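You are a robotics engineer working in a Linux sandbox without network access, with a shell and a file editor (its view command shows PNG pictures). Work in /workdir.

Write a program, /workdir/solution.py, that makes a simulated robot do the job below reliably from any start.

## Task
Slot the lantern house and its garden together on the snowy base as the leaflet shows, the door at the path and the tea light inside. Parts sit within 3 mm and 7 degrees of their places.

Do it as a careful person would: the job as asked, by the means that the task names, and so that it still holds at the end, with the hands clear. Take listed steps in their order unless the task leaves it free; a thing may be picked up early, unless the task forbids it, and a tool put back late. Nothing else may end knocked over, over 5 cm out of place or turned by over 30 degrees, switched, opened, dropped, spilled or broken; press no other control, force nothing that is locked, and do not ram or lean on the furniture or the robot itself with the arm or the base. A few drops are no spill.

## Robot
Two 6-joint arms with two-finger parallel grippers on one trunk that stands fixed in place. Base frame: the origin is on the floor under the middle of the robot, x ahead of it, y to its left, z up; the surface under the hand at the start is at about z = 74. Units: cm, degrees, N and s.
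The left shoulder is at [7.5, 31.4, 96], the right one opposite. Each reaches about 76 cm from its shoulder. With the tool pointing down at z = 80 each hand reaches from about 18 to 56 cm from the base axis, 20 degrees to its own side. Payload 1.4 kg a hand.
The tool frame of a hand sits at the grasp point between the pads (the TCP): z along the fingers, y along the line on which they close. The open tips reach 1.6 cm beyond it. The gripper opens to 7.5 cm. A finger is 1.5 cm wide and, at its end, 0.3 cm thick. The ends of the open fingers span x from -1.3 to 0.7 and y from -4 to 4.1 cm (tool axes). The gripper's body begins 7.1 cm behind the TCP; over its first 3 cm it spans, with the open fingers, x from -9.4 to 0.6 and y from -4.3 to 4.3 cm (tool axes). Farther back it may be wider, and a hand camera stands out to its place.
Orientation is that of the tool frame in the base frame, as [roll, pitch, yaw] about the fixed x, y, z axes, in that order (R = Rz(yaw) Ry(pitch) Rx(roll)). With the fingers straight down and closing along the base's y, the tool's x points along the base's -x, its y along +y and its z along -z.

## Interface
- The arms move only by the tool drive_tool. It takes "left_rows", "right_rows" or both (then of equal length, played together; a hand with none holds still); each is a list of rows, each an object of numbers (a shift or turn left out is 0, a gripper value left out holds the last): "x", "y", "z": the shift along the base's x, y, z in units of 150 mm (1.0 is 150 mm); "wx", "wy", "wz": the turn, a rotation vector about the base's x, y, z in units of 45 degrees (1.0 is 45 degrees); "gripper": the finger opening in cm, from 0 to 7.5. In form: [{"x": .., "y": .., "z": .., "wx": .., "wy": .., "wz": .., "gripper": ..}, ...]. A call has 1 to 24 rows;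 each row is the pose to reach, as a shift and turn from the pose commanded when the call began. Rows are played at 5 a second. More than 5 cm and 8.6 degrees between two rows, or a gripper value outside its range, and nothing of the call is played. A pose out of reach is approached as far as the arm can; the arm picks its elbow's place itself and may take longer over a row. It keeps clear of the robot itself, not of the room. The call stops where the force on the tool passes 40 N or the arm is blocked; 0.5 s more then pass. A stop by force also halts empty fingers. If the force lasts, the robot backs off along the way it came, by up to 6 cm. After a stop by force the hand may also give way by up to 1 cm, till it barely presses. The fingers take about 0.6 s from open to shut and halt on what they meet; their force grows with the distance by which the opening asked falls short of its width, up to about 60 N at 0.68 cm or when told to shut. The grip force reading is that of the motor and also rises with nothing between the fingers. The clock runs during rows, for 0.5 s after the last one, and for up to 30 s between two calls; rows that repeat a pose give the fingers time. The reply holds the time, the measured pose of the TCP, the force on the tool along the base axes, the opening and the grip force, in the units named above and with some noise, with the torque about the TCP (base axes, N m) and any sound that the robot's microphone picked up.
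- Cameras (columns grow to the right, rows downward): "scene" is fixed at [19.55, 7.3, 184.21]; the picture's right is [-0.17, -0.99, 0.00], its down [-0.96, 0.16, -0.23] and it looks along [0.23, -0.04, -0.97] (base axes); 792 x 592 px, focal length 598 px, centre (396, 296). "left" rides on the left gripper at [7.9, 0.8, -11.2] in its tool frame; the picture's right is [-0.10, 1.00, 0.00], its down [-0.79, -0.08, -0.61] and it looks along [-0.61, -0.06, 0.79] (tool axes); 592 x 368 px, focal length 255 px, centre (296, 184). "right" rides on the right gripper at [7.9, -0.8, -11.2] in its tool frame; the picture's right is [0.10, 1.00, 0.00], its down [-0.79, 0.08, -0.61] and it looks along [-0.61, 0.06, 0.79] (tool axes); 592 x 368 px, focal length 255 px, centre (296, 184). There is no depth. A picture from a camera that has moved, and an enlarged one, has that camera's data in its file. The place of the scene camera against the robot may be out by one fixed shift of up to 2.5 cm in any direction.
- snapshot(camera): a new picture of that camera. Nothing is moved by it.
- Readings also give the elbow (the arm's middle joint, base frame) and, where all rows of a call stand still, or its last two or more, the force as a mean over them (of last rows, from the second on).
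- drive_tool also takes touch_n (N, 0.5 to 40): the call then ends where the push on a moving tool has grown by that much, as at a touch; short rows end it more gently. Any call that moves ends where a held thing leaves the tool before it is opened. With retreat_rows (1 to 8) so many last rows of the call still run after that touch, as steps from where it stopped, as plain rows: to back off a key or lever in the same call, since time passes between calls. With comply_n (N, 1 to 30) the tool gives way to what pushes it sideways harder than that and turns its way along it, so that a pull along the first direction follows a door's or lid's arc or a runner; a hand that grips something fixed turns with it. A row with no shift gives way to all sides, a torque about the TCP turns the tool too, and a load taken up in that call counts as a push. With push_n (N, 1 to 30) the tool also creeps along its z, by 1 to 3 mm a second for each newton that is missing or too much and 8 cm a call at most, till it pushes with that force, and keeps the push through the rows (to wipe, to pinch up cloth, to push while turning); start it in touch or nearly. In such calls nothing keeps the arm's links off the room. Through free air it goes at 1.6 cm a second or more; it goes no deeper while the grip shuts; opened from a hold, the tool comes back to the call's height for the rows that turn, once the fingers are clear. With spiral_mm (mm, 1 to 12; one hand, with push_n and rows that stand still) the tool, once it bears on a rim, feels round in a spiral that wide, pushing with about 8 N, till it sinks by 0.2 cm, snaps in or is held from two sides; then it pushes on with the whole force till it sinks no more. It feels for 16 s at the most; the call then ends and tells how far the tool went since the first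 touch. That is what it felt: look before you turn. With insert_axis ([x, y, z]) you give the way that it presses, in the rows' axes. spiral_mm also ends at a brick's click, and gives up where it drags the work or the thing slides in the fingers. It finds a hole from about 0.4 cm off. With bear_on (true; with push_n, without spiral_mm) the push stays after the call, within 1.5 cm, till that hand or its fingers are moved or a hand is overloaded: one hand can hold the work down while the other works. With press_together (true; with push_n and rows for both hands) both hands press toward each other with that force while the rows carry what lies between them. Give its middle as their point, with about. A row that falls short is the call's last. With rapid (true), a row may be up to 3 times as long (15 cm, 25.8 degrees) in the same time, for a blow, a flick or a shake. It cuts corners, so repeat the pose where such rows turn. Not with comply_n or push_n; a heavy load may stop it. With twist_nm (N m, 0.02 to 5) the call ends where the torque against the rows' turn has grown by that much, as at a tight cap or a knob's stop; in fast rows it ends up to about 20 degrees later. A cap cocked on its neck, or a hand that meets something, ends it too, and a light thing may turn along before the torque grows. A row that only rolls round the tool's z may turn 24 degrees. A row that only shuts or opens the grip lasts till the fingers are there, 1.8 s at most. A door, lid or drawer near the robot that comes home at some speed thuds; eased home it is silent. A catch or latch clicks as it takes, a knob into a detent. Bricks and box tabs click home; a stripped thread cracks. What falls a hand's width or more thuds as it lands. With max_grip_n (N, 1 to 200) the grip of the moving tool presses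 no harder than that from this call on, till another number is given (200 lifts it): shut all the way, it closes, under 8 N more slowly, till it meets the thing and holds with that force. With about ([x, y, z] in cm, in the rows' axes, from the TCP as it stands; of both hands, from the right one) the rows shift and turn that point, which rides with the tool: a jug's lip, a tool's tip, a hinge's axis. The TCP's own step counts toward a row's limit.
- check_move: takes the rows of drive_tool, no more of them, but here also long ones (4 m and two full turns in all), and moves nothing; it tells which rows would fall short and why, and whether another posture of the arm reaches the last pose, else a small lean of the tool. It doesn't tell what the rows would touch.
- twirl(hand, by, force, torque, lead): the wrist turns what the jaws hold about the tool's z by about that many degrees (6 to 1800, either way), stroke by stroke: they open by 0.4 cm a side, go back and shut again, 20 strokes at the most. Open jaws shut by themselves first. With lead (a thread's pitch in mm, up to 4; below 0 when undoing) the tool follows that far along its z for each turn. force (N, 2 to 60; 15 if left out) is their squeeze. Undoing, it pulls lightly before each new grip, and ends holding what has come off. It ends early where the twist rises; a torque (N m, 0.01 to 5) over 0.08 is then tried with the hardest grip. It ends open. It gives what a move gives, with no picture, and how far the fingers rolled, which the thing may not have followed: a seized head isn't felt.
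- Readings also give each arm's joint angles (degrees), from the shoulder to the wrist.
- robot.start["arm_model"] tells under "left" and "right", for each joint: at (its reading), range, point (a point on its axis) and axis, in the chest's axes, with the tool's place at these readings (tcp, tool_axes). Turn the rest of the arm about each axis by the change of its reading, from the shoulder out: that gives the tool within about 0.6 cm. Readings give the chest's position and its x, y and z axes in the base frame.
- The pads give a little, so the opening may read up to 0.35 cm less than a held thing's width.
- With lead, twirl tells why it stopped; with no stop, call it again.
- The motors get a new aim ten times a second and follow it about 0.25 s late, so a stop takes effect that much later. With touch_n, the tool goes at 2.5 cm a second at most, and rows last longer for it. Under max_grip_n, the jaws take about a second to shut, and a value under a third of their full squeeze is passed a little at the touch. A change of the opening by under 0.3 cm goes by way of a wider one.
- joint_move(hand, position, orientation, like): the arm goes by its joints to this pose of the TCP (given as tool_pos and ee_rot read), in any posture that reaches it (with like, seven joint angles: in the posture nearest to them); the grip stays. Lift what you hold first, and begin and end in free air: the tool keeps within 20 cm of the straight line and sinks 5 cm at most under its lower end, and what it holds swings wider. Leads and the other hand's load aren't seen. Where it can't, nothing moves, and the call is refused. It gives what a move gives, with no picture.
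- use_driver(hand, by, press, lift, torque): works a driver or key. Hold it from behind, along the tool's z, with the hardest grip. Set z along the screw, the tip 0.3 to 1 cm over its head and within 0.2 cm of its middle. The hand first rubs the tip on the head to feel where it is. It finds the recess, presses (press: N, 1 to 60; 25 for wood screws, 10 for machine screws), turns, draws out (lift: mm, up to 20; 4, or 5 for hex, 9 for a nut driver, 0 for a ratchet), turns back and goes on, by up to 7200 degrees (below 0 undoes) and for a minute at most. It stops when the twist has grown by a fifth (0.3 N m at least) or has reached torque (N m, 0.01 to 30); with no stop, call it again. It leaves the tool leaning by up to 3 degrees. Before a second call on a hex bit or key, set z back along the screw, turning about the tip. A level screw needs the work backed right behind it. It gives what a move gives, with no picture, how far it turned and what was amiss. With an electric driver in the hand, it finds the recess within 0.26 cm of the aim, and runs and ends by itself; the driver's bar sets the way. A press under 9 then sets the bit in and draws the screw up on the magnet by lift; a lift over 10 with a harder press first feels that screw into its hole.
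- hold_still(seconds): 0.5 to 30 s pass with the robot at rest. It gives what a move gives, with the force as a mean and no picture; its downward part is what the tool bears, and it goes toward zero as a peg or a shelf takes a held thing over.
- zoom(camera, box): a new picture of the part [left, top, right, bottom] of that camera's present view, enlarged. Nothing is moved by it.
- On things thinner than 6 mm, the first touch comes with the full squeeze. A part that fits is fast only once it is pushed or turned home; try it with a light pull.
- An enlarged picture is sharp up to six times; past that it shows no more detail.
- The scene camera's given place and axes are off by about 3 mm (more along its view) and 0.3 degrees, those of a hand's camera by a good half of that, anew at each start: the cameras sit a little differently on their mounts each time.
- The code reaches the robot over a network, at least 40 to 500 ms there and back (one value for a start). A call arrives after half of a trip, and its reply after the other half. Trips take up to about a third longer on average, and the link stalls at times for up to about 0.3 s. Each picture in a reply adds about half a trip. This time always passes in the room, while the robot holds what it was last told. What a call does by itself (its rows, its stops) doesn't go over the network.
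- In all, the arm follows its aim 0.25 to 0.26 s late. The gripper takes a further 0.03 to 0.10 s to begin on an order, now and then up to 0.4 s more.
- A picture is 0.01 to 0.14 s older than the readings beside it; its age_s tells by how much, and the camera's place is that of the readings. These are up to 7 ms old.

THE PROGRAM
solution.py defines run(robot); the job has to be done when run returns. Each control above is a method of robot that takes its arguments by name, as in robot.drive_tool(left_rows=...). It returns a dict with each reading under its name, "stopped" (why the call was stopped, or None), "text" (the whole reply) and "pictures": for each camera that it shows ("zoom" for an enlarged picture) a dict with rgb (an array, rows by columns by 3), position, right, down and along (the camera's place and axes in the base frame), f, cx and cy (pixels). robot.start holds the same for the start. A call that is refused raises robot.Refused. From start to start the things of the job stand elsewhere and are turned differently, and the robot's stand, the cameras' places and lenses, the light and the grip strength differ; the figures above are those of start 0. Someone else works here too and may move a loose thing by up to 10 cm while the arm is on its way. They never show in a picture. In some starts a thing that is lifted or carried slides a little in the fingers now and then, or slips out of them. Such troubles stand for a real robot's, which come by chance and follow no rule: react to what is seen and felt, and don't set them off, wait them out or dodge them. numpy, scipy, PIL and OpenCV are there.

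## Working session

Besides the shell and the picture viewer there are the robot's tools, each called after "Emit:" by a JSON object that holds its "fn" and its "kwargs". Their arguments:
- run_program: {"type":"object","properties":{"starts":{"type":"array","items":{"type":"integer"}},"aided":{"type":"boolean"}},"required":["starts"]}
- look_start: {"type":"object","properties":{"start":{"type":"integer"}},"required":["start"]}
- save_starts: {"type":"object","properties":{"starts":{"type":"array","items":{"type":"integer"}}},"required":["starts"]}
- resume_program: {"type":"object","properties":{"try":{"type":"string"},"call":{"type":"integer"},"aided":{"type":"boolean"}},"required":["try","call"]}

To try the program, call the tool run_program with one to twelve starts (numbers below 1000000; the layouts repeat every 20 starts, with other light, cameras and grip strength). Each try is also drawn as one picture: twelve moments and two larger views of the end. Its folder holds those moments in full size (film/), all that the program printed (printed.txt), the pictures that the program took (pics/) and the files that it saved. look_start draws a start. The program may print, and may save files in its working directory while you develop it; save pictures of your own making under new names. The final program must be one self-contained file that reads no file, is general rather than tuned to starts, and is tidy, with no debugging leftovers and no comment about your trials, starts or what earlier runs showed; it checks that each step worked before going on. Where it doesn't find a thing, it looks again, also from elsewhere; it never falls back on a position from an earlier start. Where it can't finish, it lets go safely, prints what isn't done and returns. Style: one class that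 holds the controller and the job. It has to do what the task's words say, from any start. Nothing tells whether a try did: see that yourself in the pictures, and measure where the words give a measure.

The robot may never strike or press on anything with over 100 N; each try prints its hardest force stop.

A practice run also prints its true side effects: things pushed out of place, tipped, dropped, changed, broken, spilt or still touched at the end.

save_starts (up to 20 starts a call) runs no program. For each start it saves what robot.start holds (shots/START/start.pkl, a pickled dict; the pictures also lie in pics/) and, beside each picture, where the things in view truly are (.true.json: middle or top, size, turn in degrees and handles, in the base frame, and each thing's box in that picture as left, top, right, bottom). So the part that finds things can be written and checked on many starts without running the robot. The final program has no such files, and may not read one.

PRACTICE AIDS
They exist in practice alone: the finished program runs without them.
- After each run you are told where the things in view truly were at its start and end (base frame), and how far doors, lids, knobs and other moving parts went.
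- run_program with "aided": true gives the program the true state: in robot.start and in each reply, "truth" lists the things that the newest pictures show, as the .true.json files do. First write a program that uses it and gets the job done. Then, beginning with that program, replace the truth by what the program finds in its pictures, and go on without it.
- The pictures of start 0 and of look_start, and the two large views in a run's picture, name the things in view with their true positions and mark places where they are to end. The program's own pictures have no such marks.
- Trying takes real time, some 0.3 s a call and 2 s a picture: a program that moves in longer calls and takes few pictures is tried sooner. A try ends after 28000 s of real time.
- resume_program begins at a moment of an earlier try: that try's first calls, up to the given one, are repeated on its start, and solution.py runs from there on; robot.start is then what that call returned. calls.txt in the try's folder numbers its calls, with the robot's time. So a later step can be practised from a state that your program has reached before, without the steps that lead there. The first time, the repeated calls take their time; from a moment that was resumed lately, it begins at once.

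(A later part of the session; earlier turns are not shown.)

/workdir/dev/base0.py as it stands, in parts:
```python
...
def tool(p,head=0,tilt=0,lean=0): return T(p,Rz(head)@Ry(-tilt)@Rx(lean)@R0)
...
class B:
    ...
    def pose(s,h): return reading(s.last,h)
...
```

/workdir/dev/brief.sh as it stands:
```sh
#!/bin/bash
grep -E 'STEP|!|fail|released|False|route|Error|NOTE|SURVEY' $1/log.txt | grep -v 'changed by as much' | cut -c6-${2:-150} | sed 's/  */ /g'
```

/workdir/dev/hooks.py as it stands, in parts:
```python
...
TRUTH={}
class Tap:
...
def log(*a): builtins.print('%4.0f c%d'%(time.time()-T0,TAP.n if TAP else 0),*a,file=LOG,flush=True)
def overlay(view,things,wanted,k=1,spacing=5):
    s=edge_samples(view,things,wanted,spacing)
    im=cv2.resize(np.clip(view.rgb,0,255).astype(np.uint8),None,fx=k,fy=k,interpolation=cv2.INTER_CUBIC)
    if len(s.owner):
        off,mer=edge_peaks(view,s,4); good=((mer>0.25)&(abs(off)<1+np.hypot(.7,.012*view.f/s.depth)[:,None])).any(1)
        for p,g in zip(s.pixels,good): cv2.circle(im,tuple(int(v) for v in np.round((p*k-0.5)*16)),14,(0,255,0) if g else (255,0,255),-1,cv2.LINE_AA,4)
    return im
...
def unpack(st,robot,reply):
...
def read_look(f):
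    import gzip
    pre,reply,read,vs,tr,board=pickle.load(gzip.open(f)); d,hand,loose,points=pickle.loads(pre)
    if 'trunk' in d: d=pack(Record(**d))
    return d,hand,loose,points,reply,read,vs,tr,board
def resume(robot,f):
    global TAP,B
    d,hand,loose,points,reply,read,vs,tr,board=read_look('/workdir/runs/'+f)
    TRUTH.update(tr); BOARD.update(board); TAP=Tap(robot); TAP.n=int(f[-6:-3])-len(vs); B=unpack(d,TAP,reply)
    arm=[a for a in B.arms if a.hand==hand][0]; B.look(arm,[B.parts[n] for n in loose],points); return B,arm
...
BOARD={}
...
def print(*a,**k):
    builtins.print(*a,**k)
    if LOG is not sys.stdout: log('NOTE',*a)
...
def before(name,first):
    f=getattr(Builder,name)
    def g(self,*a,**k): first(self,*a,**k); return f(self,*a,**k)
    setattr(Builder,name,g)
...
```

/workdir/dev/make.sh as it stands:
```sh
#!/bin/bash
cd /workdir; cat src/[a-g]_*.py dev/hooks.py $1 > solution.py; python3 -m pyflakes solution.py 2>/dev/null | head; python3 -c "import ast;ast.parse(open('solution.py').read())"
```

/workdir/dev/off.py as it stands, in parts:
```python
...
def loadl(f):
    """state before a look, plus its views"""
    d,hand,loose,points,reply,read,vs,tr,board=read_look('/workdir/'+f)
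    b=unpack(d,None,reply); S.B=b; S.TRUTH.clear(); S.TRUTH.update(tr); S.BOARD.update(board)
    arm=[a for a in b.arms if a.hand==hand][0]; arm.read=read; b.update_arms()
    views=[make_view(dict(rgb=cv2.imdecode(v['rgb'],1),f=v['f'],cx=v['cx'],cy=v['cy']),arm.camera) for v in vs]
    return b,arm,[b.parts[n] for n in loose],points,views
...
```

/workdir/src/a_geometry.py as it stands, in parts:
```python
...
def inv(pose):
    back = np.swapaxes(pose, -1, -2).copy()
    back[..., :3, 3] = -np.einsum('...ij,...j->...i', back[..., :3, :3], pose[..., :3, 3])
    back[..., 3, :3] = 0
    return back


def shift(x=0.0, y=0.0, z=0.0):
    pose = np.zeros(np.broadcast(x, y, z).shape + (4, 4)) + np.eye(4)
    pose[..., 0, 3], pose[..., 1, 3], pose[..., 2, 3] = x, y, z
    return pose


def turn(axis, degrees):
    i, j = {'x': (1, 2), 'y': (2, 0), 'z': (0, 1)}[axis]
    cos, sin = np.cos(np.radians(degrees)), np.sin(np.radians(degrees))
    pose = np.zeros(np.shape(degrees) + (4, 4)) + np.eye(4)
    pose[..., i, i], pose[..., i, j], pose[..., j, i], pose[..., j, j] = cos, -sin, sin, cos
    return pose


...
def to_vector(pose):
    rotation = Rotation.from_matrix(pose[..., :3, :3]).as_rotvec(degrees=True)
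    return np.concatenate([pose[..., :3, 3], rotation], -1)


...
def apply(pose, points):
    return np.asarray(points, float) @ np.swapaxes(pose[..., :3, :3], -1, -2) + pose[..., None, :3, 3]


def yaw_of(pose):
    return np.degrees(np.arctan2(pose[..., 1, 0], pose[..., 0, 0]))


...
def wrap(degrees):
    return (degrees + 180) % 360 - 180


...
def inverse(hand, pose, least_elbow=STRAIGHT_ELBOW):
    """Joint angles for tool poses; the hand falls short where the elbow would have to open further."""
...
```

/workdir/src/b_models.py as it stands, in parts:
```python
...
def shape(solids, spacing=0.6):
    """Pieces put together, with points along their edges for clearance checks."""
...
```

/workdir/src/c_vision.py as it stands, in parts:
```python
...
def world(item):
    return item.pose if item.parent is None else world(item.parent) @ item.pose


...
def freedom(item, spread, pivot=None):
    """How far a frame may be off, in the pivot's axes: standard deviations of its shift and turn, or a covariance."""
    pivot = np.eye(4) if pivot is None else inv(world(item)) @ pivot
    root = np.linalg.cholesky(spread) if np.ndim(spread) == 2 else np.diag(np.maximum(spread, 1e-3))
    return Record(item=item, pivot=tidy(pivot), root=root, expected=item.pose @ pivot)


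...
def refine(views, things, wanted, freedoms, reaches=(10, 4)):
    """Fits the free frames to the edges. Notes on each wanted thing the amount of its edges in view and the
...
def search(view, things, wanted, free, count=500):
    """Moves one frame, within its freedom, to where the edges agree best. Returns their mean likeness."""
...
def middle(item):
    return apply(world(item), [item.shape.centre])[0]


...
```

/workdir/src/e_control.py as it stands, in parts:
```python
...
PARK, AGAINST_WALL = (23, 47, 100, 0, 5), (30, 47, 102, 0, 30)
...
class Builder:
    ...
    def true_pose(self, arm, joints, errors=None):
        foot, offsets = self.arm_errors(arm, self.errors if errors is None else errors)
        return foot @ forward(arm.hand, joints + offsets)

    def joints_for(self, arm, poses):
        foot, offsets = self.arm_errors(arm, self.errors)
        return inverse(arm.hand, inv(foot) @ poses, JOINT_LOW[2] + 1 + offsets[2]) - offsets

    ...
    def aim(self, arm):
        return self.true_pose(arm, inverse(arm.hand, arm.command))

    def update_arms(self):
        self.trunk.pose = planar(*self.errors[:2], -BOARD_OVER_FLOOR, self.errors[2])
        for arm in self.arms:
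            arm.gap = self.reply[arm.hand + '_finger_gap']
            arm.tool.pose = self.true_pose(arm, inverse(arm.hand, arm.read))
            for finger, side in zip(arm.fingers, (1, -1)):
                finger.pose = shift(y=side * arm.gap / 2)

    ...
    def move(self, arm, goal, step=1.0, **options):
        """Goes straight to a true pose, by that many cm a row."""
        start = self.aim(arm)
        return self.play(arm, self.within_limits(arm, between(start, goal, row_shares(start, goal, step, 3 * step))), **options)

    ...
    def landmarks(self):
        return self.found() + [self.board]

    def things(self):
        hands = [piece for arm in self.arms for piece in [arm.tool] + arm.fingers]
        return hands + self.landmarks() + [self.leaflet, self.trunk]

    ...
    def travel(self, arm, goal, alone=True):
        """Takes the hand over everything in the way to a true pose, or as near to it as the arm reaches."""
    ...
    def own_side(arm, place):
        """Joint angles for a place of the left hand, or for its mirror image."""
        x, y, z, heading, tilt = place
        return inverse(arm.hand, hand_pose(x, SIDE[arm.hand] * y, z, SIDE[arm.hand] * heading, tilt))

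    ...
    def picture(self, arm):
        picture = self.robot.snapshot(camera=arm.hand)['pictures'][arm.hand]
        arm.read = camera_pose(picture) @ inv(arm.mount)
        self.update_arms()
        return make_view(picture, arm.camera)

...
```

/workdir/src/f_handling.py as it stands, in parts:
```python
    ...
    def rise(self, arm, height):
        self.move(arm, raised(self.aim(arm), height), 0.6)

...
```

```bash
cd /workdir; cat > dev/run_x.py <<'E'
def widefit(b,arm,tag):
    v=b.picture(arm); p0=arm.tool.pose.copy(); j=inverse(arm.hand,arm.read); best=None
    for k,dj in ((2,0),(2,4),(3,5),(3,-5)):
        jj=j.copy(); jj[k]+=dj; arm.tool.pose=b.true_pose(arm,jj)
        search(v,b.things(),b.landmarks(),freedom(arm.tool,[1,1,1,2,2,2]),2000)
        refine([v],b.things(),b.landmarks(),[freedom(arm.tool,[1,1,1,2,2,2])],(8,4))
        if best is None or b.board.share>best[0]: best=(b.board.share,arm.tool.pose.copy())
        if best[0]>0.85: break
    arm.tool.pose=best[1]
    log(tag,'%.2f'%best[0],j,'cmd-read',inverse(arm.hand,arm.command)-j,'true-pred',to_vector(inv(p0)@arm.tool.pose),b.joints_for(arm,arm.tool.pose)-j,b.reply['left_force'],b.reply['left_ft_torque'])
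    cv2.imwrite('x_%s.jpg'%tag,overlay(v,b.things(),b.landmarks(),1.3)[...,::-1])
    b.update_arms()
def run(robot):
    global TAP,B
    d,hand,loose,points,reply,read,vs,tr,board=read_look('/workdir/runs/017_start46/l490.pk')
    TRUTH.update(tr); BOARD.update(board); TAP=Tap(robot); TAP.n=489; b=B=unpack(d,TAP,reply); arm=b.arms[0]
    log(robot.start['text'])
    widefit(b,arm,'a')
    b.reply=TAP.hold_still(seconds=2); widefit(b,arm,'b')
    p=TAP.snapshot(camera='scene')['pictures']['scene']; cv2.imwrite('x_scene.png',np.asarray(p['rgb'])[...,::-1])
    p=TAP.snapshot(camera='right')['pictures']['right']; cv2.imwrite('x_right.png',np.asarray(p['rgb'])[...,::-1])
    for i in range(4):
        b.rise(arm,2); widefit(b,arm,'up%d'%i)
    b.move(arm,b.aim(arm)@shift(-2)); widefit(b,arm,'out')
    for i in range(3):
        b.rise(arm,-2); widefit(b,arm,'dn%d'%i)
E
bash dev/make.sh dev/run_x.py
```

```text
(no output)
```

Emit:
{"fn": "resume_program", "kwargs": {"try": "017_start46", "call": 489, "aided": true}}

```text
start 46: the program ran to its end; ended at 784 s after 21 calls; force stops 0; side effects: tree foot is still touched; picture: runs/018_start46/film.png
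truly, at the start (base frame, cm): snowy base middle [40.1, 10.8, 76.2], turned 5.0 degrees; battery tea light middle [55.4, 37.9, 76.6], turned 137.0 degrees; door wall middle [29.8, 29.7, 78.2], turned -89.0 degrees; window wall middle [35.3, 29.8, 78.2], turned -89.0 degrees; gable wall middle [33.3, -8.3, 79.5], turned 1.0 degrees; gable wall middle [33.4, -13.5, 79.5], turned 1.0 degrees; folded roof middle [46.8, -4.1, 78.3], turned -179.0 degrees; chimney middle [60.4, 13.0, 76.0], turned -113.0 degrees; tabbed tree half middle [40.7, 34.4, 78.8], turned -89.0 degrees; pointed tree half middle [31.5, -19.0, 79.0], turned 1.0 degrees; tabbed tree half middle [40.8, 25.9, 78.8], turned -89.0 degrees; pointed tree half middle [40.0, -18.9, 79.0], turned 1.0 degrees; picket fence middle [46.7, 34.0, 76.8], turned -89.0 degrees; snowman middle [46.8, 25.5, 78.1], turned -89.0 degrees; teal project board middle [42.1, 8.4, 74.9], turned -89.0 degrees
truly, at the end (base frame, cm): snowy base middle [36.1, 6.3, 76.2], turned 136.0 degrees; battery tea light middle [34.3, 4.5, 78.8], turned 94.0 degrees; door wall middle [36.3, 6.5, 79.4], turned 136.0 degrees; window wall middle [32.3, 2.5, 79.4], turned -44.0 degrees; gable wall middle [36.9, 2.0, 81.7], turned 46.0 degrees; gable wall middle [33.4, -13.5, 79.5], turned 1.0 degrees; folded roof middle [39.7, -30.7, 77.5], turned -179.0 degrees; chimney middle [30.7, 8.3, 78.2], turned -49.0 degrees; tabbed tree half middle [40.7, 34.4, 78.8], turned -89.0 degrees; pointed tree half middle [31.5, -19.0, 79.0], turned 1.0 degrees; tabbed tree half middle [42.4, -4.2, 88.6], turned -45.0 degrees; pointed tree half middle [40.0, -18.9, 79.0], turned 1.0 degrees; picket fence middle [46.7, 34.0, 76.8], turned -89.0 degrees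; snowman middle [46.8, 25.5, 78.1], turned -89.0 degrees; teal project board middle [42.1, 8.4, 74.9], turned -89.0 degrees; lantern house leaflet middle [77.4, 0.9, 87.3], turned -79.0 degrees
```

```bash
cd /workdir; cat runs/018_start46/log.txt | cut -c1-260; ls runs/018_start46
```

```text
 725 c489 clock: 723.9
left_tool_pos: [40.04, -0.7, 89.92]
left_ee_rot: [179.4, 6.2, 133.8]
left_force: [-3.3, 3.5, -0.3]
left_ft_torque: [0.01, -0.04, -0.02]
left_finger_gap: 0.28
left_grip_force: 31.8
left_joint angles: [42.5, 50.7, 0.0, 49.5, 73.5, 90.2, -3.7]
left_elbow: [22.46, 14.73, 112.76]
right_tool_pos: [28.19, -59.09, 100.63]
right_ee_rot: [-177.2, 5.5, 174.4]
right_force: [-0.8, 0.0, -0.7]
right_ft_torque: [-0.02, 0.0, -0.01]
right_finger_gap: 7.5
right_grip_force: 0.0
right_joint angles: [-48.7, 23.3, 0.0, 69.7, 81.1, 88.3, -42.9]
right_elbow: [14.22, -39.33, 120.35]
left joints allow a turn about the tool's z of: [110.0, -120.0]
chest position: [0.01, -0.02, 96.01]
chest axes: [[1.0, 0.0, 0.0], [0.0, 1.0, 0.0], [0.0, 0.0, 1.0]]
 732 c490 a 0.85 [42.51 50.54 49.59 73.4  90.22 -3.62] cmd-read [ 0.24  0.01 -1.69  2.15  0.24  0.71] true-pred [0.07 0.06 0.01 0.17 0.45 0.22] [-0.1   0.48 -0.81  0.8  -0.16 -0.33] [-1.2, 0.3, 3.6] [0.02, 0.04, 0.01]
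 747 c492 b 0.84 [42.5  50.56 49.5  73.4  90.22 -3.63] cmd-read [ 0.25 -0.01 -1.6   2.15  0.25  0.72] true-pred [ 0.07  0.07 -0.01  0.18  0.42  0.2 ] [-0.12  0.44 -0.78  0.77 -0.18 -0.33] [-0.6, 1.1, -0.4] [0.0, -0.05, -0.01]
 760 c496 up0 0.87 [42.47 51.32 43.63 78.51 90.2  -3.63] cmd-read [ 0.24  0.4  -2.48  2.6   0.26  0.69] true-pred [0.19 0.14 0.01 0.22 0.03 0.18] [-0.23 -0.71  1.41 -0.65 -0.26 -0.41] [-1.6, 2.0, -0.7] [0.04, -0.02, -0.02]
 769 c498 up1 0.85 [42.51 52.94 35.96 83.48 90.29 -3.66] cmd-read [ 0.17  1.61 -4.79  3.52  0.16  0.68] true-pred [0.26 0.22 0.06 0.35 0.19 0.09] [-0.37 -0.91  1.95 -0.83 -0.41 -0.47] [2.3, -2.8, 1.0] [0.02, 0.06, 0.01]
 781 c500 up2 0.80 [42.36 55.16 27.67 83.07 90.07 -3.57] cmd-read [ 0.28  1.9  -5.67  3.93  0.38  0.56] true-pred [ 0.51 -0.08  0.11  0.05 -0.    0.09] [ 0.06 -3.69  7.59 -3.9  -0.03 -0.03] [1.9, -1.9, 0.6] [0.0, 0.01, -0.01]
 794 c502 up3 0.79 [42.37 50.85 32.07 80.03 90.02 -3.55] cmd-read [  0.24   4.3  -10.07   6.97   0.42   0.51] true-pred [ 0.38 -0.13  0.06 -0.13  0.09  0.  ] [ 0.18 -2.2   4.52 -2.24  0.2   0.17] [-2.7, 2.5, -2.8] [-0.02, -0.02, 0.03]
 808 c504 out 0.80 [42.43 51.74 31.08 80.7  90.01 -3.54] cmd-read [ 0.26  3.81 -9.08  5.9   0.45  0.58] true-pred [ 0.37 -0.04  0.05 -0.1   0.11 -0.04] [ 0.06 -2.16  4.42 -2.16  0.13  0.09] [-1.5, 1.2, -0.8] [-0.01, 0.0, -0.02]
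 823 c506 dn0 0.79 [42.47 48.86 41.51 73.22 90.03 -3.49] cmd-read [ 0.26  1.01 -3.86  3.41  0.45  0.57] true-pred [ 0.23 -0.    0.07 -0.04  0.19 -0.01] [ 0.01 -0.62  1.43 -0.62  0.05  0.01] [2.3, -2.6, 1.2] [0.03, 0.05, 0.0]
 837 c508 dn1 0.80 [42.53 46.98 49.44 67.27 90.05 -3.43] cmd-read [ 0.24  0.82 -3.38  3.01  0.44  0.53] true-pred [ 0.22  0.02  0.08 -0.03  0.07 -0.03] [-0.03 -0.58  1.37 -0.71  0.02  0.  ] [1.1, -2.4, 1.0] [0.06, 0.04, 0.03]
 853 c510 dn2 0.82 [42.52 46.5  54.75 62.33 90.06 -3.4 ] cmd-read [ 0.28  0.37 -2.45  2.65  0.43  0.54] true-pred [0.17 0.02 0.02 0.02 0.16 0.03] [-0.04 -0.26  0.62 -0.19 -0.03 -0.07] [0.9, -1.8, 1.9] [-0.01, 0.04, -0.01]
calls.txt
film
film.png
log.txt
pics
printed.txt
solution.py
x_a.jpg
x_b.jpg
x_dn0.jpg
x_dn1.jpg
x_dn2.jpg
x_out.jpg
x_right.png
x_scene.png
x_up0.jpg
x_up1.jpg
x_up2.jpg
x_up3.jpg
```

```bash
cd /workdir; ls runs/017_start46/film; grep -n "look left False" -A2 runs/017_start46/log.txt | grep "tabbed" | cut -c1-170 | head -20; tail -30 runs/017_start46/log.txt | cut -c1-170
```

```text
00_0s.png
01_31s.png
02_83s.png
03_110s.png
04_144s.png
05_219s.png
06_274s.png
07_383s.png
08_475s.png
09_588s.png
10_807s.png
11_875s.png
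466-1320 c490        first tabbed half 0.40/70 [ 0.22 -0.15  0.13 -0.21 -0.53  0.02] err [ 2.01 -1.81  2.28] yaw -45.1/-44.8 tilt 2.6/3
476-1370 c501        first tabbed half 0.37/70 [ 0.12 -0.25  0.08 -0.56 -0.32  0.05] err [ 2.49 -2.22  2.76] yaw -45.1/-44.8 tilt 3.4/3
486-1419 c512        first tabbed half 0.26/70 [-0.57  0.   -0.41 -0.04  1.21  0.14] err [ 2.18 -2.05  2.5 ] yaw -44.9/-44.8 tilt 1.7/4
496-1473 c523        first tabbed half 0.40/70 [ 0.23 -0.18  0.14 -0.38 -0.56 -0.02] err [ 2.6  -2.34  2.89] yaw -45.5/-45.8 tilt 4.4/3
508-1539 c536        first tabbed half 0.42/70 [-0.36 -0.21 -0.33 -0.4   0.75  0.22] err [ 2.35 -2.03  2.66] yaw -44.9/-44.8 tilt 3.2/5
518-1595 c547        first tabbed half 0.41/70 [ 0.21 -0.16  0.21 -0.25 -0.54  0.01] err [ 2.3  -2.16  2.69] yaw -45.1/-44.8 tilt 3.0/4
    def g(self,*a,**k): first(self,*a,**k); return f(self,*a,**k)
                                                   ~^^^^^^^^^^^^^
  File "solution.py", line 1453, in survey
    self.take_stock(arm, view)
    ~~~~~~~~~~~~~~~^^^^^^^^^^^
  File "solution.py", line 1417, in take_stock
    self.find_again(arm, view, item)
    ~~~~~~~~~~~~~~~^^^^^^^^^^^^^^^^^
  File "solution.py", line 1371, in find_again
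    if present(item) and inside(project(view, [middle(item)])[0], [(0, 0), view.size], 15):
                         ~~~~~~^^^^^^^^^^^^^^^^^^^^^^^^^^^^^^^^^^^^^^^^^^^^^^^^^^^^^^^^^^^
  File "solution.py", line 398, in inside
    return ((points[..., :2] > area[0] + margin) & (points[..., :2] < area[1] - margin)).all(-1)
                               ~~~~~~~~^~~~~~~~
TypeError: can only concatenate tuple (not "int") to tuple

1625 c555 NOTE EXC
1625 c555 FINAL tea light [ 0.04  0.05 -0.03] yaw -41 tilt 0
1625 c555 FINAL door wall [ 0.06 -0.05 -0.  ] yaw 0 tilt 1
1625 c555 FINAL window wall [ 0.09 -0.07 -0.  ] yaw -180 tilt 1
1625 c555 FINAL first gable [ 0.11 -0.03 -0.  ] yaw -180 tilt 1
1625 c555 FINAL second gable [ 0.12 -0.02 -0.  ] yaw -180 tilt 0
1625 c555 FINAL roof [ 0.4  -0.03  0.11] yaw 0 tilt 0
1625 c555 FINAL chimney [0.31 0.01 0.18] yaw -180 tilt 0
1625 c555 FINAL first tabbed half [ 24.51 -26.77  -1.2 ] yaw 135 tilt 0
1625 c555 FINAL second tabbed half [  7.91 -22.07  -1.2 ] yaw 135 tilt 0
1625 c555 FINAL first pointed half [-12.01  12.06  -2.2 ] yaw 135 tilt 0
1625 c555 FINAL second pointed half [-22.56  22.74  -2.2 ] yaw 135 tilt 0
1625 c555 FINAL snowman [  2.64 -15.5   -1.2 ] yaw 135 tilt 0
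1625 c555 FINAL fence [ 16.82 -21.35  -1.25] yaw 135 tilt 0
```

View /workdir/runs/017_start46/film.png

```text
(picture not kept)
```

```bash
cd /workdir; python3 -c "
import cv2,numpy as np
a=cv2.imread('runs/017_start46/film/10_807s.png'); print(a.shape)
h,w=a.shape[:2]; cv2.imwrite('/tmp/m.png',cv2.resize(a[h//6:h*5//6,w//6:w*5//6],None,fx=2.2,fy=2.2,interpolation=cv2.INTER_CUBIC))"; grep -n "80[0-9]\.[0-9] s" runs/017_start46/calls.txt
```

```text
(400, 640, 3)
520:520 801.8 s drive_tool
521:521 805.3 s drive_tool
522:522 806.6 s drive_tool
523:523 806.8 s snapshot
```

View /tmp/m.png

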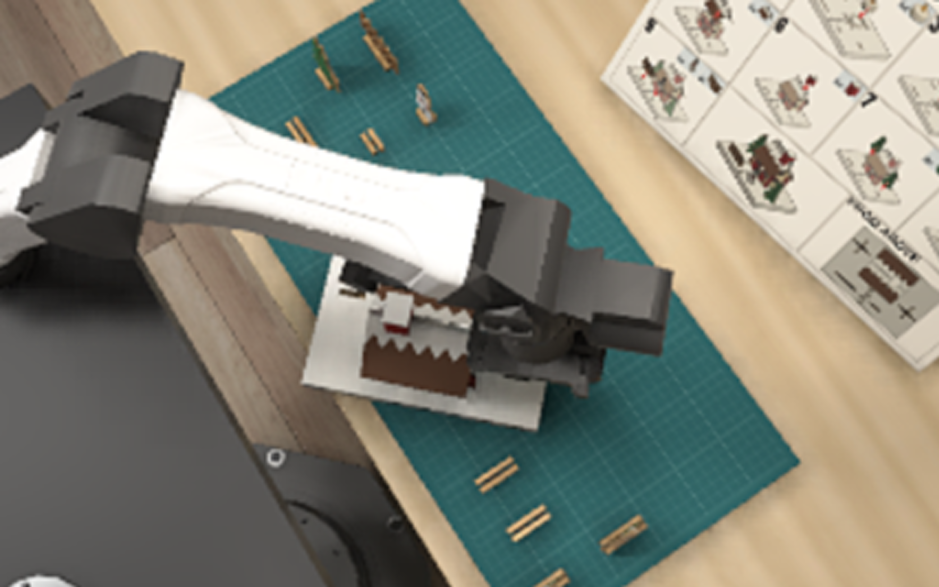

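```bash
cd /workdir; export OMP_NUM_THREADS=1; bash dev/make.sh; cat > /tmp/a.py <<'E'
import sys; sys.path.insert(0,'/workdir')
from dev.off import *
for n in (490,501,512,523,536,547):
    b,arm,loose,points,views=loadl('runs/017_start46/l%d.pk'%n)
    it=arm.load; F=inv(world(b.base))@inv(S.BOARD['pose'])
    tr=min(S.TRUTH['tabbed tree half'],key=lambda t:-t['centre'][2])
    print(n,'true',apply(F,[tr['centre']])[0],tr['tilt'],'pred',apply(inv(world(b.base)),[middle(it)])[0],'cmd',apply(inv(world(b.base))@b.aim(arm)@it.pose,[it.shape.centre])[0],b.reply['left_force'],b.reply['left_ft_torque'],'roof',apply(F,[S.TRUTH['folded roof'][0]['centre']])[0],S.TRUTH['folded roof'][0]['tilt'])
    print('    ',b.reply['left_joint angles'],inverse('left',arm.read),inverse('left',arm.command))
print(b.reply['text'])
E
python3 /tmp/a.py 2>&1 | tail -50
```

```text
490 true [-6.44  3.86  8.8 ] 3 pred [-9.14  3.72 11.08] cmd [-8.27  3.55 10.34] [-1.2, 0.3, 3.6] [0.02, 0.04, 0.01] roof [0.19 2.49 8.1 ] 1
     [42.6, 49.7, 0.0, 48.0, 74.3, 90.0, -3.0] [42.68 49.45 48.26 73.76 89.76 -2.92] [42.74 50.54 47.89 75.55 90.46 -2.91]
501 true [-6.11  3.98  8.4 ] 3 pred [-9.44  3.79 11.16] cmd [-8.29  3.49 10.34] [-1.0, -0.3, 7.9] [0.03, 0.01, -0.02] roof [0.3  2.27 8.3 ] 3
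     [42.6, 49.5, 0.0, 48.2, 73.5, 89.6, -3.1] [42.6  49.26 48.46 73.09 89.07 -2.9 ] [42.79 50.42 48.1  75.42 90.5  -2.9 ]
512 true [-5.99  3.5   7.8 ] 4 pred [-8.98  3.42 10.3 ] cmd [-8.3   3.49 10.35] [-3.1, 1.8, -0.9] [-0.07, -0.07, -0.03] roof [0.64 2.54 8.  ] 2
     [42.6, 49.9, 0.0, 48.2, 73.0, 90.1, -2.9] [42.57 50.19 48.66 73.44 90.16 -2.88] [42.76 50.64 47.69 75.6  90.54 -2.7 ]
523 true [-6.45  3.91  8.6 ] 3 pred [-9.94  3.69 11.48] cmd [-8.3   3.49 10.35] [-2.0, -1.2, 11.6] [0.06, 0.06, 0.02] roof [0.05 2.32 8.1 ] 1
     [42.7, 48.2, 0.0, 50.0, 72.0, 89.7, -3.3] [42.73 47.89 50.24 71.52 89.35 -3.16] [42.88 49.15 50.39 74.4  90.44 -3.22]
536 true [-6.18  4.19  8.2 ] 5 pred [-9.28  3.96 10.86] cmd [-8.29  3.49 10.34] [-2.4, -0.9, 10.6] [-0.01, 0.05, 0.03] roof [0.23 2.33 8.3 ] 4
     [42.6, 49.4, 0.0, 48.1, 73.1, 89.0, -2.9] [42.57 49.55 48.59 73.26 88.6  -2.65] [42.77 50.39 48.16 75.41 90.5  -2.88]
547 true [-6.27  3.82  8.5 ] 4 pred [-9.42  3.73 11.19] cmd [-8.3   3.5  10.35] [-2.2, 1.3, 6.1] [0.06, 0.01, 0.0] roof [0.29 2.25 8.2 ] 3
     [42.6, 49.9, 0.0, 47.6, 74.1, 89.7, -2.9] [42.68 49.59 47.77 73.71 89.51 -2.82] [42.78 50.36 48.2  75.37 90.5  -2.85]
clock: 861.0
left_tool_pos: [40.27, -1.33, 91.32]
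left_ee_rot: [179.8, 8.4, 134.4]
left_force: [-2.2, 1.3, 6.1]
left_ft_torque: [0.06, 0.01, 0.0]
left_finger_gap: 0.26
left_grip_force: 31.6
left_joint angles: [42.6, 49.9, 0.0, 47.6, 74.1, 89.7, -2.9]
left_elbow: [22.38, 14.99, 112.84]
right_tool_pos: [22.93, -47.03, 100.1]
right_ee_rot: [-179.7, 4.7, 179.8]
right_force: [0.0, -0.5, -0.8]
right_ft_torque: [-0.03, 0.01, -0.01]
right_finger_gap: 7.5
right_grip_force: 0.0
right_joint angles: [-40.3, -3.1, 0.0, 102.2, 77.2, 87.2, -40.1]
right_elbow: [6.18, -30.4, 122.57]
left joints allow a turn about the tool's z of: [120.0, -120.0]
chest position: [-0.0, -0.02, 96.01]
chest axes: [[1.0, 0.0, 0.0001], [0.0, 1.0, 0.0001], [-0.0001, -0.0001, 1.0]]
```

```bash
cd /workdir; bash dev/brief.sh runs/017_start46 | head -20; grep -n "STEP door wall" -A32 runs/017_start46/log.txt | cut -c1-150 | tail -22
```

```text
c10 SURVEY 4
c14 released roof [ 5.1 -17.81 -6.53 0.51 0.77 175.41] 0.98/280 not seated
c16 released chimney [16.38 16.7 -5.03 -0.1 -0.56 66.58] 0.94/101 not seated
c19 released tea light [11.3 26.95 -2.35 0.11 -0.05 6.96] 0.77/110 not seated
c28 STEP roof board right 0.7 [ -0.3 0. 5.4 15.69 -0. 179.32] w 0.3 [ -3. -39. -0.9 0. 0. 180. ]
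c71 STEP base left [-1.9 2.26 2.2 0. -0. 4.52] [ -6. -2. 2.2 0. -0. 135. ]
c105 STEP tea light base left 2.6 [ 0.1 0.1 0.85 7.85 -18.96 44.53] w 3.6
c156 released tea light [ 0.02 -0.06 0. -0.8 -0.48 0.02] 0.44/75 SITS
c156 STEP door wall base left 0.8 [ 0. 0. 4.6 15.69 -0. 179.32] w 0.3
c205 released door wall [ 0.04 -0. -0.04 0.09 0.15 -0.01] 0.84/380 SITS
c205 STEP window wall base left 0.7 [ 0. 0. 4.6 0. -0. 0. ] w 0.3
c257 released window wall [ 0.05 0. 0. -0.26 -0.17 -0.25] 0.81/333 SITS
c257 STEP first gable base right 1.0 [ 0. 0. 7. 0. -10. 0.] w 0.3
c301 released first gable [ 0.07 -0. 0.07 -0.07 -0.02 0.2 ] 0.64/149 SITS
c301 STEP second gable base right 1.0 [ 0. 0. 7. 0. -10. 0.] w 0.3
c371 released second gable [ 0.01 -0. 0.03 -0.16 0.11 0.37] 0.63/229 SITS
c371 STEP roof base right 1.3 [ -0.3 0. 5.4 0. -0. 180. ] w 0.3
c419 released roof [ 0. -0.05 -0. -0.14 -0.04 0.41] 0.85/410 SITS
c419 STEP chimney roof left 4.8 [ 0. 0. 3.35 -23.51 -23.51 -87.75] w 2.2
c464 released chimney [ 0.13 -0.23 -0.01 1.37 -0.06 0.29] 0.64/65 SITS
140- 484 c176        base 0.98/308 [-0.02 -0.    0.   -0.    0.    0.02] err [-0.02 -0.01  0.05] yaw 135.1/135.2 tilt 0.0/0
141- 484 c176        door wall 0.55/181 [ 0.05  0.04  0.01 -0.04  0.    0.01] err [ 0.03 -0.01 -0.02] yaw 135.2/135.2 tilt 0.6/1
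142- 504 c181   look left True [ 0.03 -0.05 -0.01 -0.01 -0.    0.  ] board 0.98/661
143- 504 c181        base 0.92/352 [ 0.    0.    0.   -0.    0.   -0.02] err [-0.02 -0.01  0.05] yaw 135.0/135.2 tilt 0.0/0
144- 504 c181        door wall 0.50/183 [ 0.03  0.04  0.   -0.01  0.    0.  ] err [-0.02 -0.02  0.02] yaw 135.2/135.2 tilt 0.3/0
145- 510 c183   look right True [-0.01 -0.04 -0.06 -0.06  0.43 -0.03] board 0.92/691
146- 510 c183        door wall 0.82/340 [-0.01 -0.01 -0.04 -0.11 -0.01 -0.1 ] err [-0.01 -0.03 -0.02] yaw 135.1/135.2 tilt 0.2/0
147- 510 c183   hover [-0.04 -0.08 -0.43  0.2   0.09 -0.05]
148- 518 c186   look left True [ 0.04 -0.06 -0.02  0.   -0.   -0.  ] board 0.98/656
149- 518 c186        base 0.92/349 [ 0.   -0.    0.   -0.    0.   -0.01] err [-0.02 -0.    0.05] yaw 135.0/135.2 tilt 0.0/0
150- 518 c186        door wall 0.50/185 [0.04 0.06 0.02 0.01 0.   0.  ] err [ 0.06 -0.05 -0.08] yaw 135.0/135.2 tilt 0.2/0
151- 518 c186   hover [-0.04 -0.05 -0.07  0.21  0.09 -0.06]
152- 527 c189   look left True [ 0.07  0.   -0.03 -0.04  0.02 -0.09] board 0.98/675
153- 527 c189        base 0.91/358 [-0.01  0.    0.   -0.    0.    0.  ] err [-0.02 -0.01  0.05] yaw 135.0/135.2 tilt 0.0/0
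154- 527 c189        door wall 0.46/187 [ 0.08 -0.    0.02 -0.02 -0.02  0.09] err [-0.   -0.02  0.02] yaw 135.2/135.2 tilt 0.3/0
155- 527 c189   hover [ 0.04  0.05  0.02 -0.21  0.2  -0.1 ]
156- 536 c192   look left True [ 0.01  0.03 -0.03 -0.06  0.01 -0.11] board 0.98/668
157- 536 c192        base 0.91/365 [ 0. -0.  0. -0.  0. -0.] err [-0.02 -0.01  0.05] yaw 135.0/135.2 tilt 0.0/0
158- 536 c192        door wall 0.47/184 [ 0.02 -0.03  0.03 -0.04 -0.01  0.12] err [ 0.06 -0.07 -0.06] yaw 135.2/135.2 tilt 0.4/0
159- 536 c192   hover [-0.02  0.05  0.02 -0.25 -0.29 -0.09]
160- 545 c195   look left True [ 0.02 -0.07 -0.04 -0.05 -0.04  0.03] board 0.96/653
161- 545 c195        base 0.91/348 [-0. -0.  0. -0.  0.  0.] err [-0.02 -0.01  0.05] yaw 135.0/135.2 tilt 0.0/0
```

```bash
cd /workdir; cat > dev/run_x.py <<'E'
def widefit(b,arm,tag):
    v=b.picture(arm); p0=arm.tool.pose.copy(); j=inverse(arm.hand,arm.read); best=None
    for k,dj in ((2,0),(2,2),(2,4),(3,5),(3,-5)):
        jj=j.copy(); jj[k]+=dj; arm.tool.pose=b.true_pose(arm,jj)
        search(v,b.things(),b.landmarks(),freedom(arm.tool,[.5,.5,.5,1,1,1]),1000)
        refine([v],b.things(),b.landmarks(),[freedom(arm.tool,[1,1,1,2,2,2])],(8,4))
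        if best is None or b.board.share>best[0]: best=(b.board.share,arm.tool.pose.copy())
        if best[0]>0.85: break
    arm.tool.pose=best[1]
    log(tag,'%.2f'%best[0],'z %.2f'%world(arm.load)[2,3],j.round(0),'read-cmd',(arm.read-arm.command)[:3,3],'true-pred',to_vector(inv(p0)@arm.tool.pose),b.reply['left_force'],b.reply['left_finger_gap'])
    b.update_arms()
def run(robot):
    b,arm=resume(robot,'017_start46/l176.pk'); it=arm.load
    log(robot.start['left_tool_pos'],b.reply['left_tool_pos'])
    widefit(b,arm,'a')
    over=lambda h: world(b.base)@shift(0,-2.5,h)@turn('z',0 if abs(wrap(yaw_of(world(it))-yaw_of(b.base.pose)))<90 else 180)@inv(it.pose)
    b.move(arm,over(2)); widefit(b,arm,'2')
    b.move(arm,over(0.6)); widefit(b,arm,'.6')
    for i in range(9):
        b.rise(arm,-0.3); widefit(b,arm,'dn%d'%i)
    b.reply=TAP.hold_still(seconds=3); widefit(b,arm,'still')
    for i in range(4):
        b.rise(arm,1); widefit(b,arm,'up%d'%i)
E
bash dev/make.sh dev/run_x.py
```

```text
(no output)
```

Emit:
{"fn": "resume_program", "kwargs": {"try": "017_start46", "call": 174, "aided": true}}

```text
start 46: the program ran to its end; ended at 345 s after 35 calls; force stops 0; side effects: lantern front is still touched; picture: runs/019_start46/film.png
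truly, at the start (base frame, cm): snowy base middle [40.1, 10.8, 76.2], turned 5.0 degrees; battery tea light middle [55.4, 37.9, 76.6], turned 137.0 degrees; door wall middle [29.8, 29.7, 78.2], turned -89.0 degrees; window wall middle [35.3, 29.8, 78.2], turned -89.0 degrees; gable wall middle [33.3, -8.3, 79.5], turned 1.0 degrees; gable wall middle [33.4, -13.5, 79.5], turned 1.0 degrees; folded roof middle [46.8, -4.1, 78.3], turned -179.0 degrees; chimney middle [60.4, 13.0, 76.0], turned -113.0 degrees; tabbed tree half middle [40.7, 34.4, 78.8], turned -89.0 degrees; pointed tree half middle [31.5, -19.0, 79.0], turned 1.0 degrees; tabbed tree half middle [40.8, 25.9, 78.8], turned -89.0 degrees; pointed tree half middle [40.0, -18.9, 79.0], turned 1.0 degrees; picket fence middle [46.7, 34.0, 76.8], turned -89.0 degrees; snowman middle [46.8, 25.5, 78.1], turned -89.0 degrees; teal project board middle [42.1, 8.4, 74.9], turned -89.0 degrees
truly, at the end (base frame, cm): snowy base middle [36.1, 6.3, 76.2], turned 136.0 degrees; battery tea light middle [34.3, 4.5, 78.8], turned 94.0 degrees; door wall middle [37.7, 8.0, 82.2], turned 136.0 degrees; gable wall middle [33.3, -8.3, 79.5], turned 1.0 degrees; gable wall middle [33.4, -13.5, 79.5], turned 1.0 degrees; folded roof middle [39.7, -30.7, 77.5], turned -179.0 degrees; chimney middle [60.4, 13.0, 76.0], turned -113.0 degrees; tabbed tree half middle [40.7, 34.4, 78.8], turned -89.0 degrees; pointed tree half middle [31.5, -19.0, 79.0], turned 1.0 degrees; pointed tree half middle [40.0, -18.9, 79.0], turned 1.0 degrees; picket fence middle [46.7, 34.0, 76.8], turned -89.0 degrees; snowman middle [46.8, 25.5, 78.1], turned -89.0 degrees; teal project board middle [42.1, 8.4, 74.9], turned -89.0 degrees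; lantern house leaflet middle [77.4, 0.9, 87.3], turned -79.0 degrees
```

```bash
cd /workdir; cat runs/019_start46/log.txt | cut -c1-220
```

```text
 328 c176   look left True [ 0.02 -0.1   0.09 -0.2   0.06  0.43] board 0.97/712
 328 c176        base 0.96/302 [-0.04  0.16  0.   -0.    0.   -0.33] err [-0.03 -0.04  0.05] yaw 134.7/135.2 tilt 0.0/0
 328 c176        door wall 0.57/181 [ 0.01  0.08 -0.1  -0.27 -0.06 -0.39] err [0.03 0.02 0.08] yaw 134.8/135.2 tilt 0.5/0
 328 c176 [36.24, 7.8, 89.7] [36.25, 7.91, 89.67]
 331 c177 a 0.98 z 8.58 [37. 29. 87. 59. 89. -9.] read-cmd [-0.09 -0.05  0.01] true-pred [ 0.01  0.   -0.01 -0.02 -0.   -0.01] [0.4, 0.0, 1.6] 0.27
 338 c179 2 0.97 z 4.22 [ 34.  33.  91.  51.  89. -11.] read-cmd [-0.13 -0.05  0.04] true-pred [ 0.01 -0.03  0.   -0.07  0.02  0.06] [1.0, 0.1, -0.6] 0.27
 343 c181 .6 0.96 z 2.83 [ 34.  34.  93.  48.  89. -11.] read-cmd [-0.1  -0.03  0.04] true-pred [-0.   -0.01 -0.01 -0.05  0.04  0.07] [-0.2, 0.1, 0.8] 0.27
 347 c183 dn0 0.97 z 2.51 [ 34.  34.  93.  47.  89. -11.] read-cmd [-0.15 -0.04  0.02] true-pred [-0.    0.03 -0.01 -0.09  0.05  0.02] [0.2, 0.3, 0.2] 0.27
 352 c185 dn1 0.96 z 2.23 [ 34.  34.  93.  47.  89. -11.] read-cmd [-0.07 -0.04  0.04] true-pred [-0.01 -0.01  0.   -0.08  0.04  0.07] [0.6, 0.6, 2.4] 0.27
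 358 c187 dn2 0.96 z 2.22 [ 34.  35.  93.  47.  89. -11.] read-cmd [-0.1  -0.02  0.29] true-pred [-0.04 -0.   -0.04 -0.09 -0.03  0.06] [1.6, -1.2, 10.0] 0.27
 364 c189 dn3 0.96 z 2.22 [ 34.  35.  93.  47.  89. -11.] read-cmd [-0.11 -0.04  0.54] true-pred [-0.05  0.03 -0.08 -0.12 -0.09  0.02] [0.3, 0.2, 13.3] 0.27
 371 c191 dn4 0.96 z 2.21 [ 34.  34.  94.  46.  89. -11.] read-cmd [-0.13 -0.03  0.78] true-pred [-0.08  0.04 -0.13 -0.13 -0.16  0.03] [0.5, -0.7, 18.4] 0.27
 377 c193 dn5 0.97 z 2.21 [ 34.  35.  94.  46.  89. -11.] read-cmd [-0.13 -0.02  1.03] true-pred [-0.09  0.03 -0.18 -0.13 -0.22  0.04] [-2.1, 1.0, 22.7] 0.27
 383 c195 dn6 0.97 z 2.20 [ 34.  35.  94.  46.  89. -11.] read-cmd [-0.14  0.02  1.26] true-pred [-0.15  0.01 -0.23 -0.16 -0.35  0.07] [-1.9, 1.3, 26.6] 0.27
 390 c197 dn7 0.97 z 2.19 [ 34.  35.  94.  46.  89. -11.] read-cmd [-0.25  0.12  1.29] true-pred [-0.35  0.02 -0.47 -0.22 -0.76  0.07] [-2.4, 2.0, 27.9] 0.27
 396 c199 dn8 0.96 z 2.13 [ 34.  35.  94.  46.  89. -11.] read-cmd [-0.3   0.16  1.35] true-pred [-0.46  0.04 -0.64 -0.27 -1.02  0.08] [-1.6, 1.1, 28.7] 0.27
 410 c201 still 0.96 z 2.13 [ 34.  35.  94.  46.  89. -11.] read-cmd [-0.29  0.14  1.36] true-pred [-0.45  0.04 -0.63 -0.29 -1.06  0.07] [-2.0, 1.0, 28.5] 0.27
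 415 c203 up0 0.96 z 2.13 [ 34.  34.  94.  46.  89. -11.] read-cmd [-0.07 -0.08  0.85] true-pred [-0.08  0.04 -0.17 -0.13 -0.22 -0.01] [-2.2, 0.3, 16.8] 0.27
 422 c205 up1 0.96 z 2.16 [ 34.  35.  93.  47.  89. -12.] read-cmd [-0.03 -0.01  0.05] true-pred [ 0.01 -0.06 -0.02 -0.07  0.    0.06] [-1.2, 1.9, -0.1] 0.27
 427 c207 up2 0.96 z 2.91 [ 34.  34.  92.  48.  89. -12.] read-cmd [-0.13  0.01 -0.13] true-pred [ 0.06 -0.03  0.03 -0.06  0.11  0.05] [0.8, -0.4, -2.1] 0.27
 433 c209 up3 0.97 z 3.93 [ 34.  33.  91.  50.  89. -12.] read-cmd [-0.04 -0.03 -0.11] true-pred [ 0.07 -0.05  0.04 -0.08  0.1   0.05] [0.5, -1.5, -0.5] 0.27
```

```bash
cd /workdir; cat > dev/run_x.py <<'E'
def widefit(b,arm,tag,v=None,read=None):
    if v is None: v=b.picture(arm)
    else: arm.read=read; b.update_arms()
    p0=arm.tool.pose.copy(); j=inverse(arm.hand,arm.read); best=None
    for k,dj in ((2,0),(2,2),(2,4),(2,6),(2,-3)):
        jj=j.copy(); jj[k]+=dj; arm.tool.pose=b.true_pose(arm,jj)
        search(v,b.things(),b.landmarks(),freedom(arm.tool,[.5,.5,.5,1,1,1]),1000)
        refine([v],b.things(),b.landmarks(),[freedom(arm.tool,[1,1,1,2,2,2])],(8,4))
        if best is None or b.board.share>best[0]: best=(b.board.share,arm.tool.pose.copy())
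        if best[0]>0.75: break
    arm.tool.pose=best[1]
    log(tag,'%.2f'%best[0],j.round(1),'read-cmd',(arm.read-arm.command)[:3,3],'true-pred',to_vector(inv(p0)@arm.tool.pose),b.reply['left_force'])
    b.update_arms()
before('swing',lambda s,arm,j:log('swing',arm.hand,j))
def run(robot):
    global TAP,B
    d,hand,loose,points,reply,read,vs,tr,board=read_look('/workdir/runs/017_start46/l490.pk')
    TRUTH.update(tr); BOARD.update(board); TAP=Tap(robot); TAP.n=489; b=B=unpack(d,TAP,reply); arm=b.arms[0]
    goal=b.aim(arm)
    for rep in range(2):
        b.travel(arm,b.true_pose(arm,b.own_side(arm,PARK)),alone=False)
        b.travel(arm,goal,alone=False)
        got=[]
        for i in range(4): got.append((b.picture(arm),arm.read))
        for i,(v,r) in enumerate(got): widefit(b,arm,'t%d'%i,v,r)
E
bash dev/make.sh dev/run_x.py
```

```text
(no output)
```

Emit:
{"fn": "resume_program", "kwargs": {"try": "017_start46", "call": 489, "aided": true}}

```text
start 46: the program ran to its end; ended at 762 s after 20 calls; force stops 0; side effects: tree foot is still touched; picture: runs/020_start46/film.png
truly, at the start (base frame, cm): snowy base middle [40.1, 10.8, 76.2], turned 5.0 degrees; battery tea light middle [55.4, 37.9, 76.6], turned 137.0 degrees; door wall middle [29.8, 29.7, 78.2], turned -89.0 degrees; window wall middle [35.3, 29.8, 78.2], turned -89.0 degrees; gable wall middle [33.3, -8.3, 79.5], turned 1.0 degrees; gable wall middle [33.4, -13.5, 79.5], turned 1.0 degrees; folded roof middle [46.8, -4.1, 78.3], turned -179.0 degrees; chimney middle [60.4, 13.0, 76.0], turned -113.0 degrees; tabbed tree half middle [40.7, 34.4, 78.8], turned -89.0 degrees; pointed tree half middle [31.5, -19.0, 79.0], turned 1.0 degrees; tabbed tree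 half middle [40.8, 25.9, 78.8], turned -89.0 degrees; pointed tree half middle [40.0, -18.9, 79.0], turned 1.0 degrees; picket fence middle [46.7, 34.0, 76.8], turned -89.0 degrees; snowman middle [46.8, 25.5, 78.1], turned -89.0 degrees; teal project board middle [42.1, 8.4, 74.9], turned -89.0 degrees
truly, at the end (base frame, cm): snowy base middle [36.1, 6.3, 76.2], turned 136.0 degrees; battery tea light middle [34.3, 4.5, 78.8], turned 94.0 degrees; door wall middle [36.3, 6.5, 79.4], turned 136.0 degrees; window wall middle [32.3, 2.5, 79.4], turned -44.0 degrees; gable wall middle [36.9, 2.0, 81.7], turned 46.0 degrees; gable wall middle [33.4, -13.5, 79.5], turned 1.0 degrees; folded roof middle [39.7, -30.7, 77.5], turned -179.0 degrees; chimney middle [30.7, 8.3, 78.2], turned -49.0 degrees; tabbed tree half middle [40.7, 34.4, 78.8], turned -89.0 degrees; pointed tree half middle [31.5, -19.0, 79.0], turned 1.0 degrees; tabbed tree half middle [40.0, -2.0, 87.3], turned -45.0 degrees; pointed tree half middle [40.0, -18.9, 79.0], turned 1.0 degrees; picket fence middle [46.7, 34.0, 76.8], turned -89.0 degrees; snowman middle [46.8, 25.5, 78.1], turned -89.0 degrees; teal project board middle [42.1, 8.4, 74.9], turned -89.0 degrees; lantern house leaflet middle [77.4, 0.9, 87.3], turned -79.0 degrees
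```

```bash
cd /workdir; cat runs/020_start46/log.txt | cut -c1-220
```

```text
   1 c489 swing left [42.64 57.2  22.   87.   90.45 -3.01]
   5 c490 swing left [-40.46  -3.13 102.42  76.9   86.76 -40.35]
  17 c492 swing left [42.64 57.2  22.   87.   90.45 -3.01]
  30 c494 swing left [42.74 50.54 47.89 75.55 90.46 -2.91]
  41 c499 t0 0.85 [42.6 50.7 49.7 73.5 90.4 -3.4] read-cmd [ 0.21 -0.   -0.89] true-pred [0.37 0.17 0.16 0.18 0.74 0.17] [-3.4, 2.8, -1.1]
  42 c499 t1 0.82 [42.6 50.6 49.5 73.5 90.4 -3.4] read-cmd [ 0.26 -0.06 -0.78] true-pred [0.02 0.41 0.01 0.84 0.61 0.3 ] [-3.4, 2.8, -1.1]
  43 c499 t2 0.84 [42.6 50.6 49.5 73.5 90.4 -3.4] read-cmd [ 0.26 -0.06 -0.78] true-pred [0.16 0.16 0.02 0.16 0.06 0.11] [-3.4, 2.8, -1.1]
  43 c499 t3 0.85 [42.6 50.7 49.4 73.5 90.4 -3.4] read-cmd [ 0.26 -0.07 -0.77] true-pred [0.16 0.17 0.01 0.17 0.08 0.11] [-3.4, 2.8, -1.1]
  44 c499 swing left [42.64 57.2  22.   87.   90.45 -3.01]
  50 c500 swing left [-40.46  -3.13 102.42  76.9   86.76 -40.35]
  63 c502 swing left [42.64 57.2  22.   87.   90.45 -3.01]
  76 c504 swing left [42.74 50.54 47.89 75.55 90.46 -2.91]
  87 c509 t0 0.83 [42.5 50.2 50.4 72.6 90.3 -3.6] read-cmd [ 0.32 -0.05 -0.89] true-pred [1.41 0.14 0.86 0.42 2.7  0.22] [-3.5, 1.6, -1.0]
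  88 c509 t1 0.84 [42.5 50.2 50.4 72.6 90.3 -3.6] read-cmd [ 0.32 -0.05 -0.89] true-pred [0.61 0.16 0.33 0.38 1.21 0.24] [-3.5, 1.6, -1.0]
  89 c509 t2 0.84 [42.5 50.2 50.2 72.6 90.3 -3.6] read-cmd [ 0.4  -0.11 -0.77] true-pred [0.03 0.08 0.   0.17 0.48 0.16] [-3.5, 1.6, -1.0]
  89 c509 t3 0.85 [42.5 50.2 50.2 72.6 90.3 -3.6] read-cmd [ 0.4  -0.11 -0.77] true-pred [0.04 0.09 0.   0.19 0.47 0.17] [-3.5, 1.6, -1.0]
```

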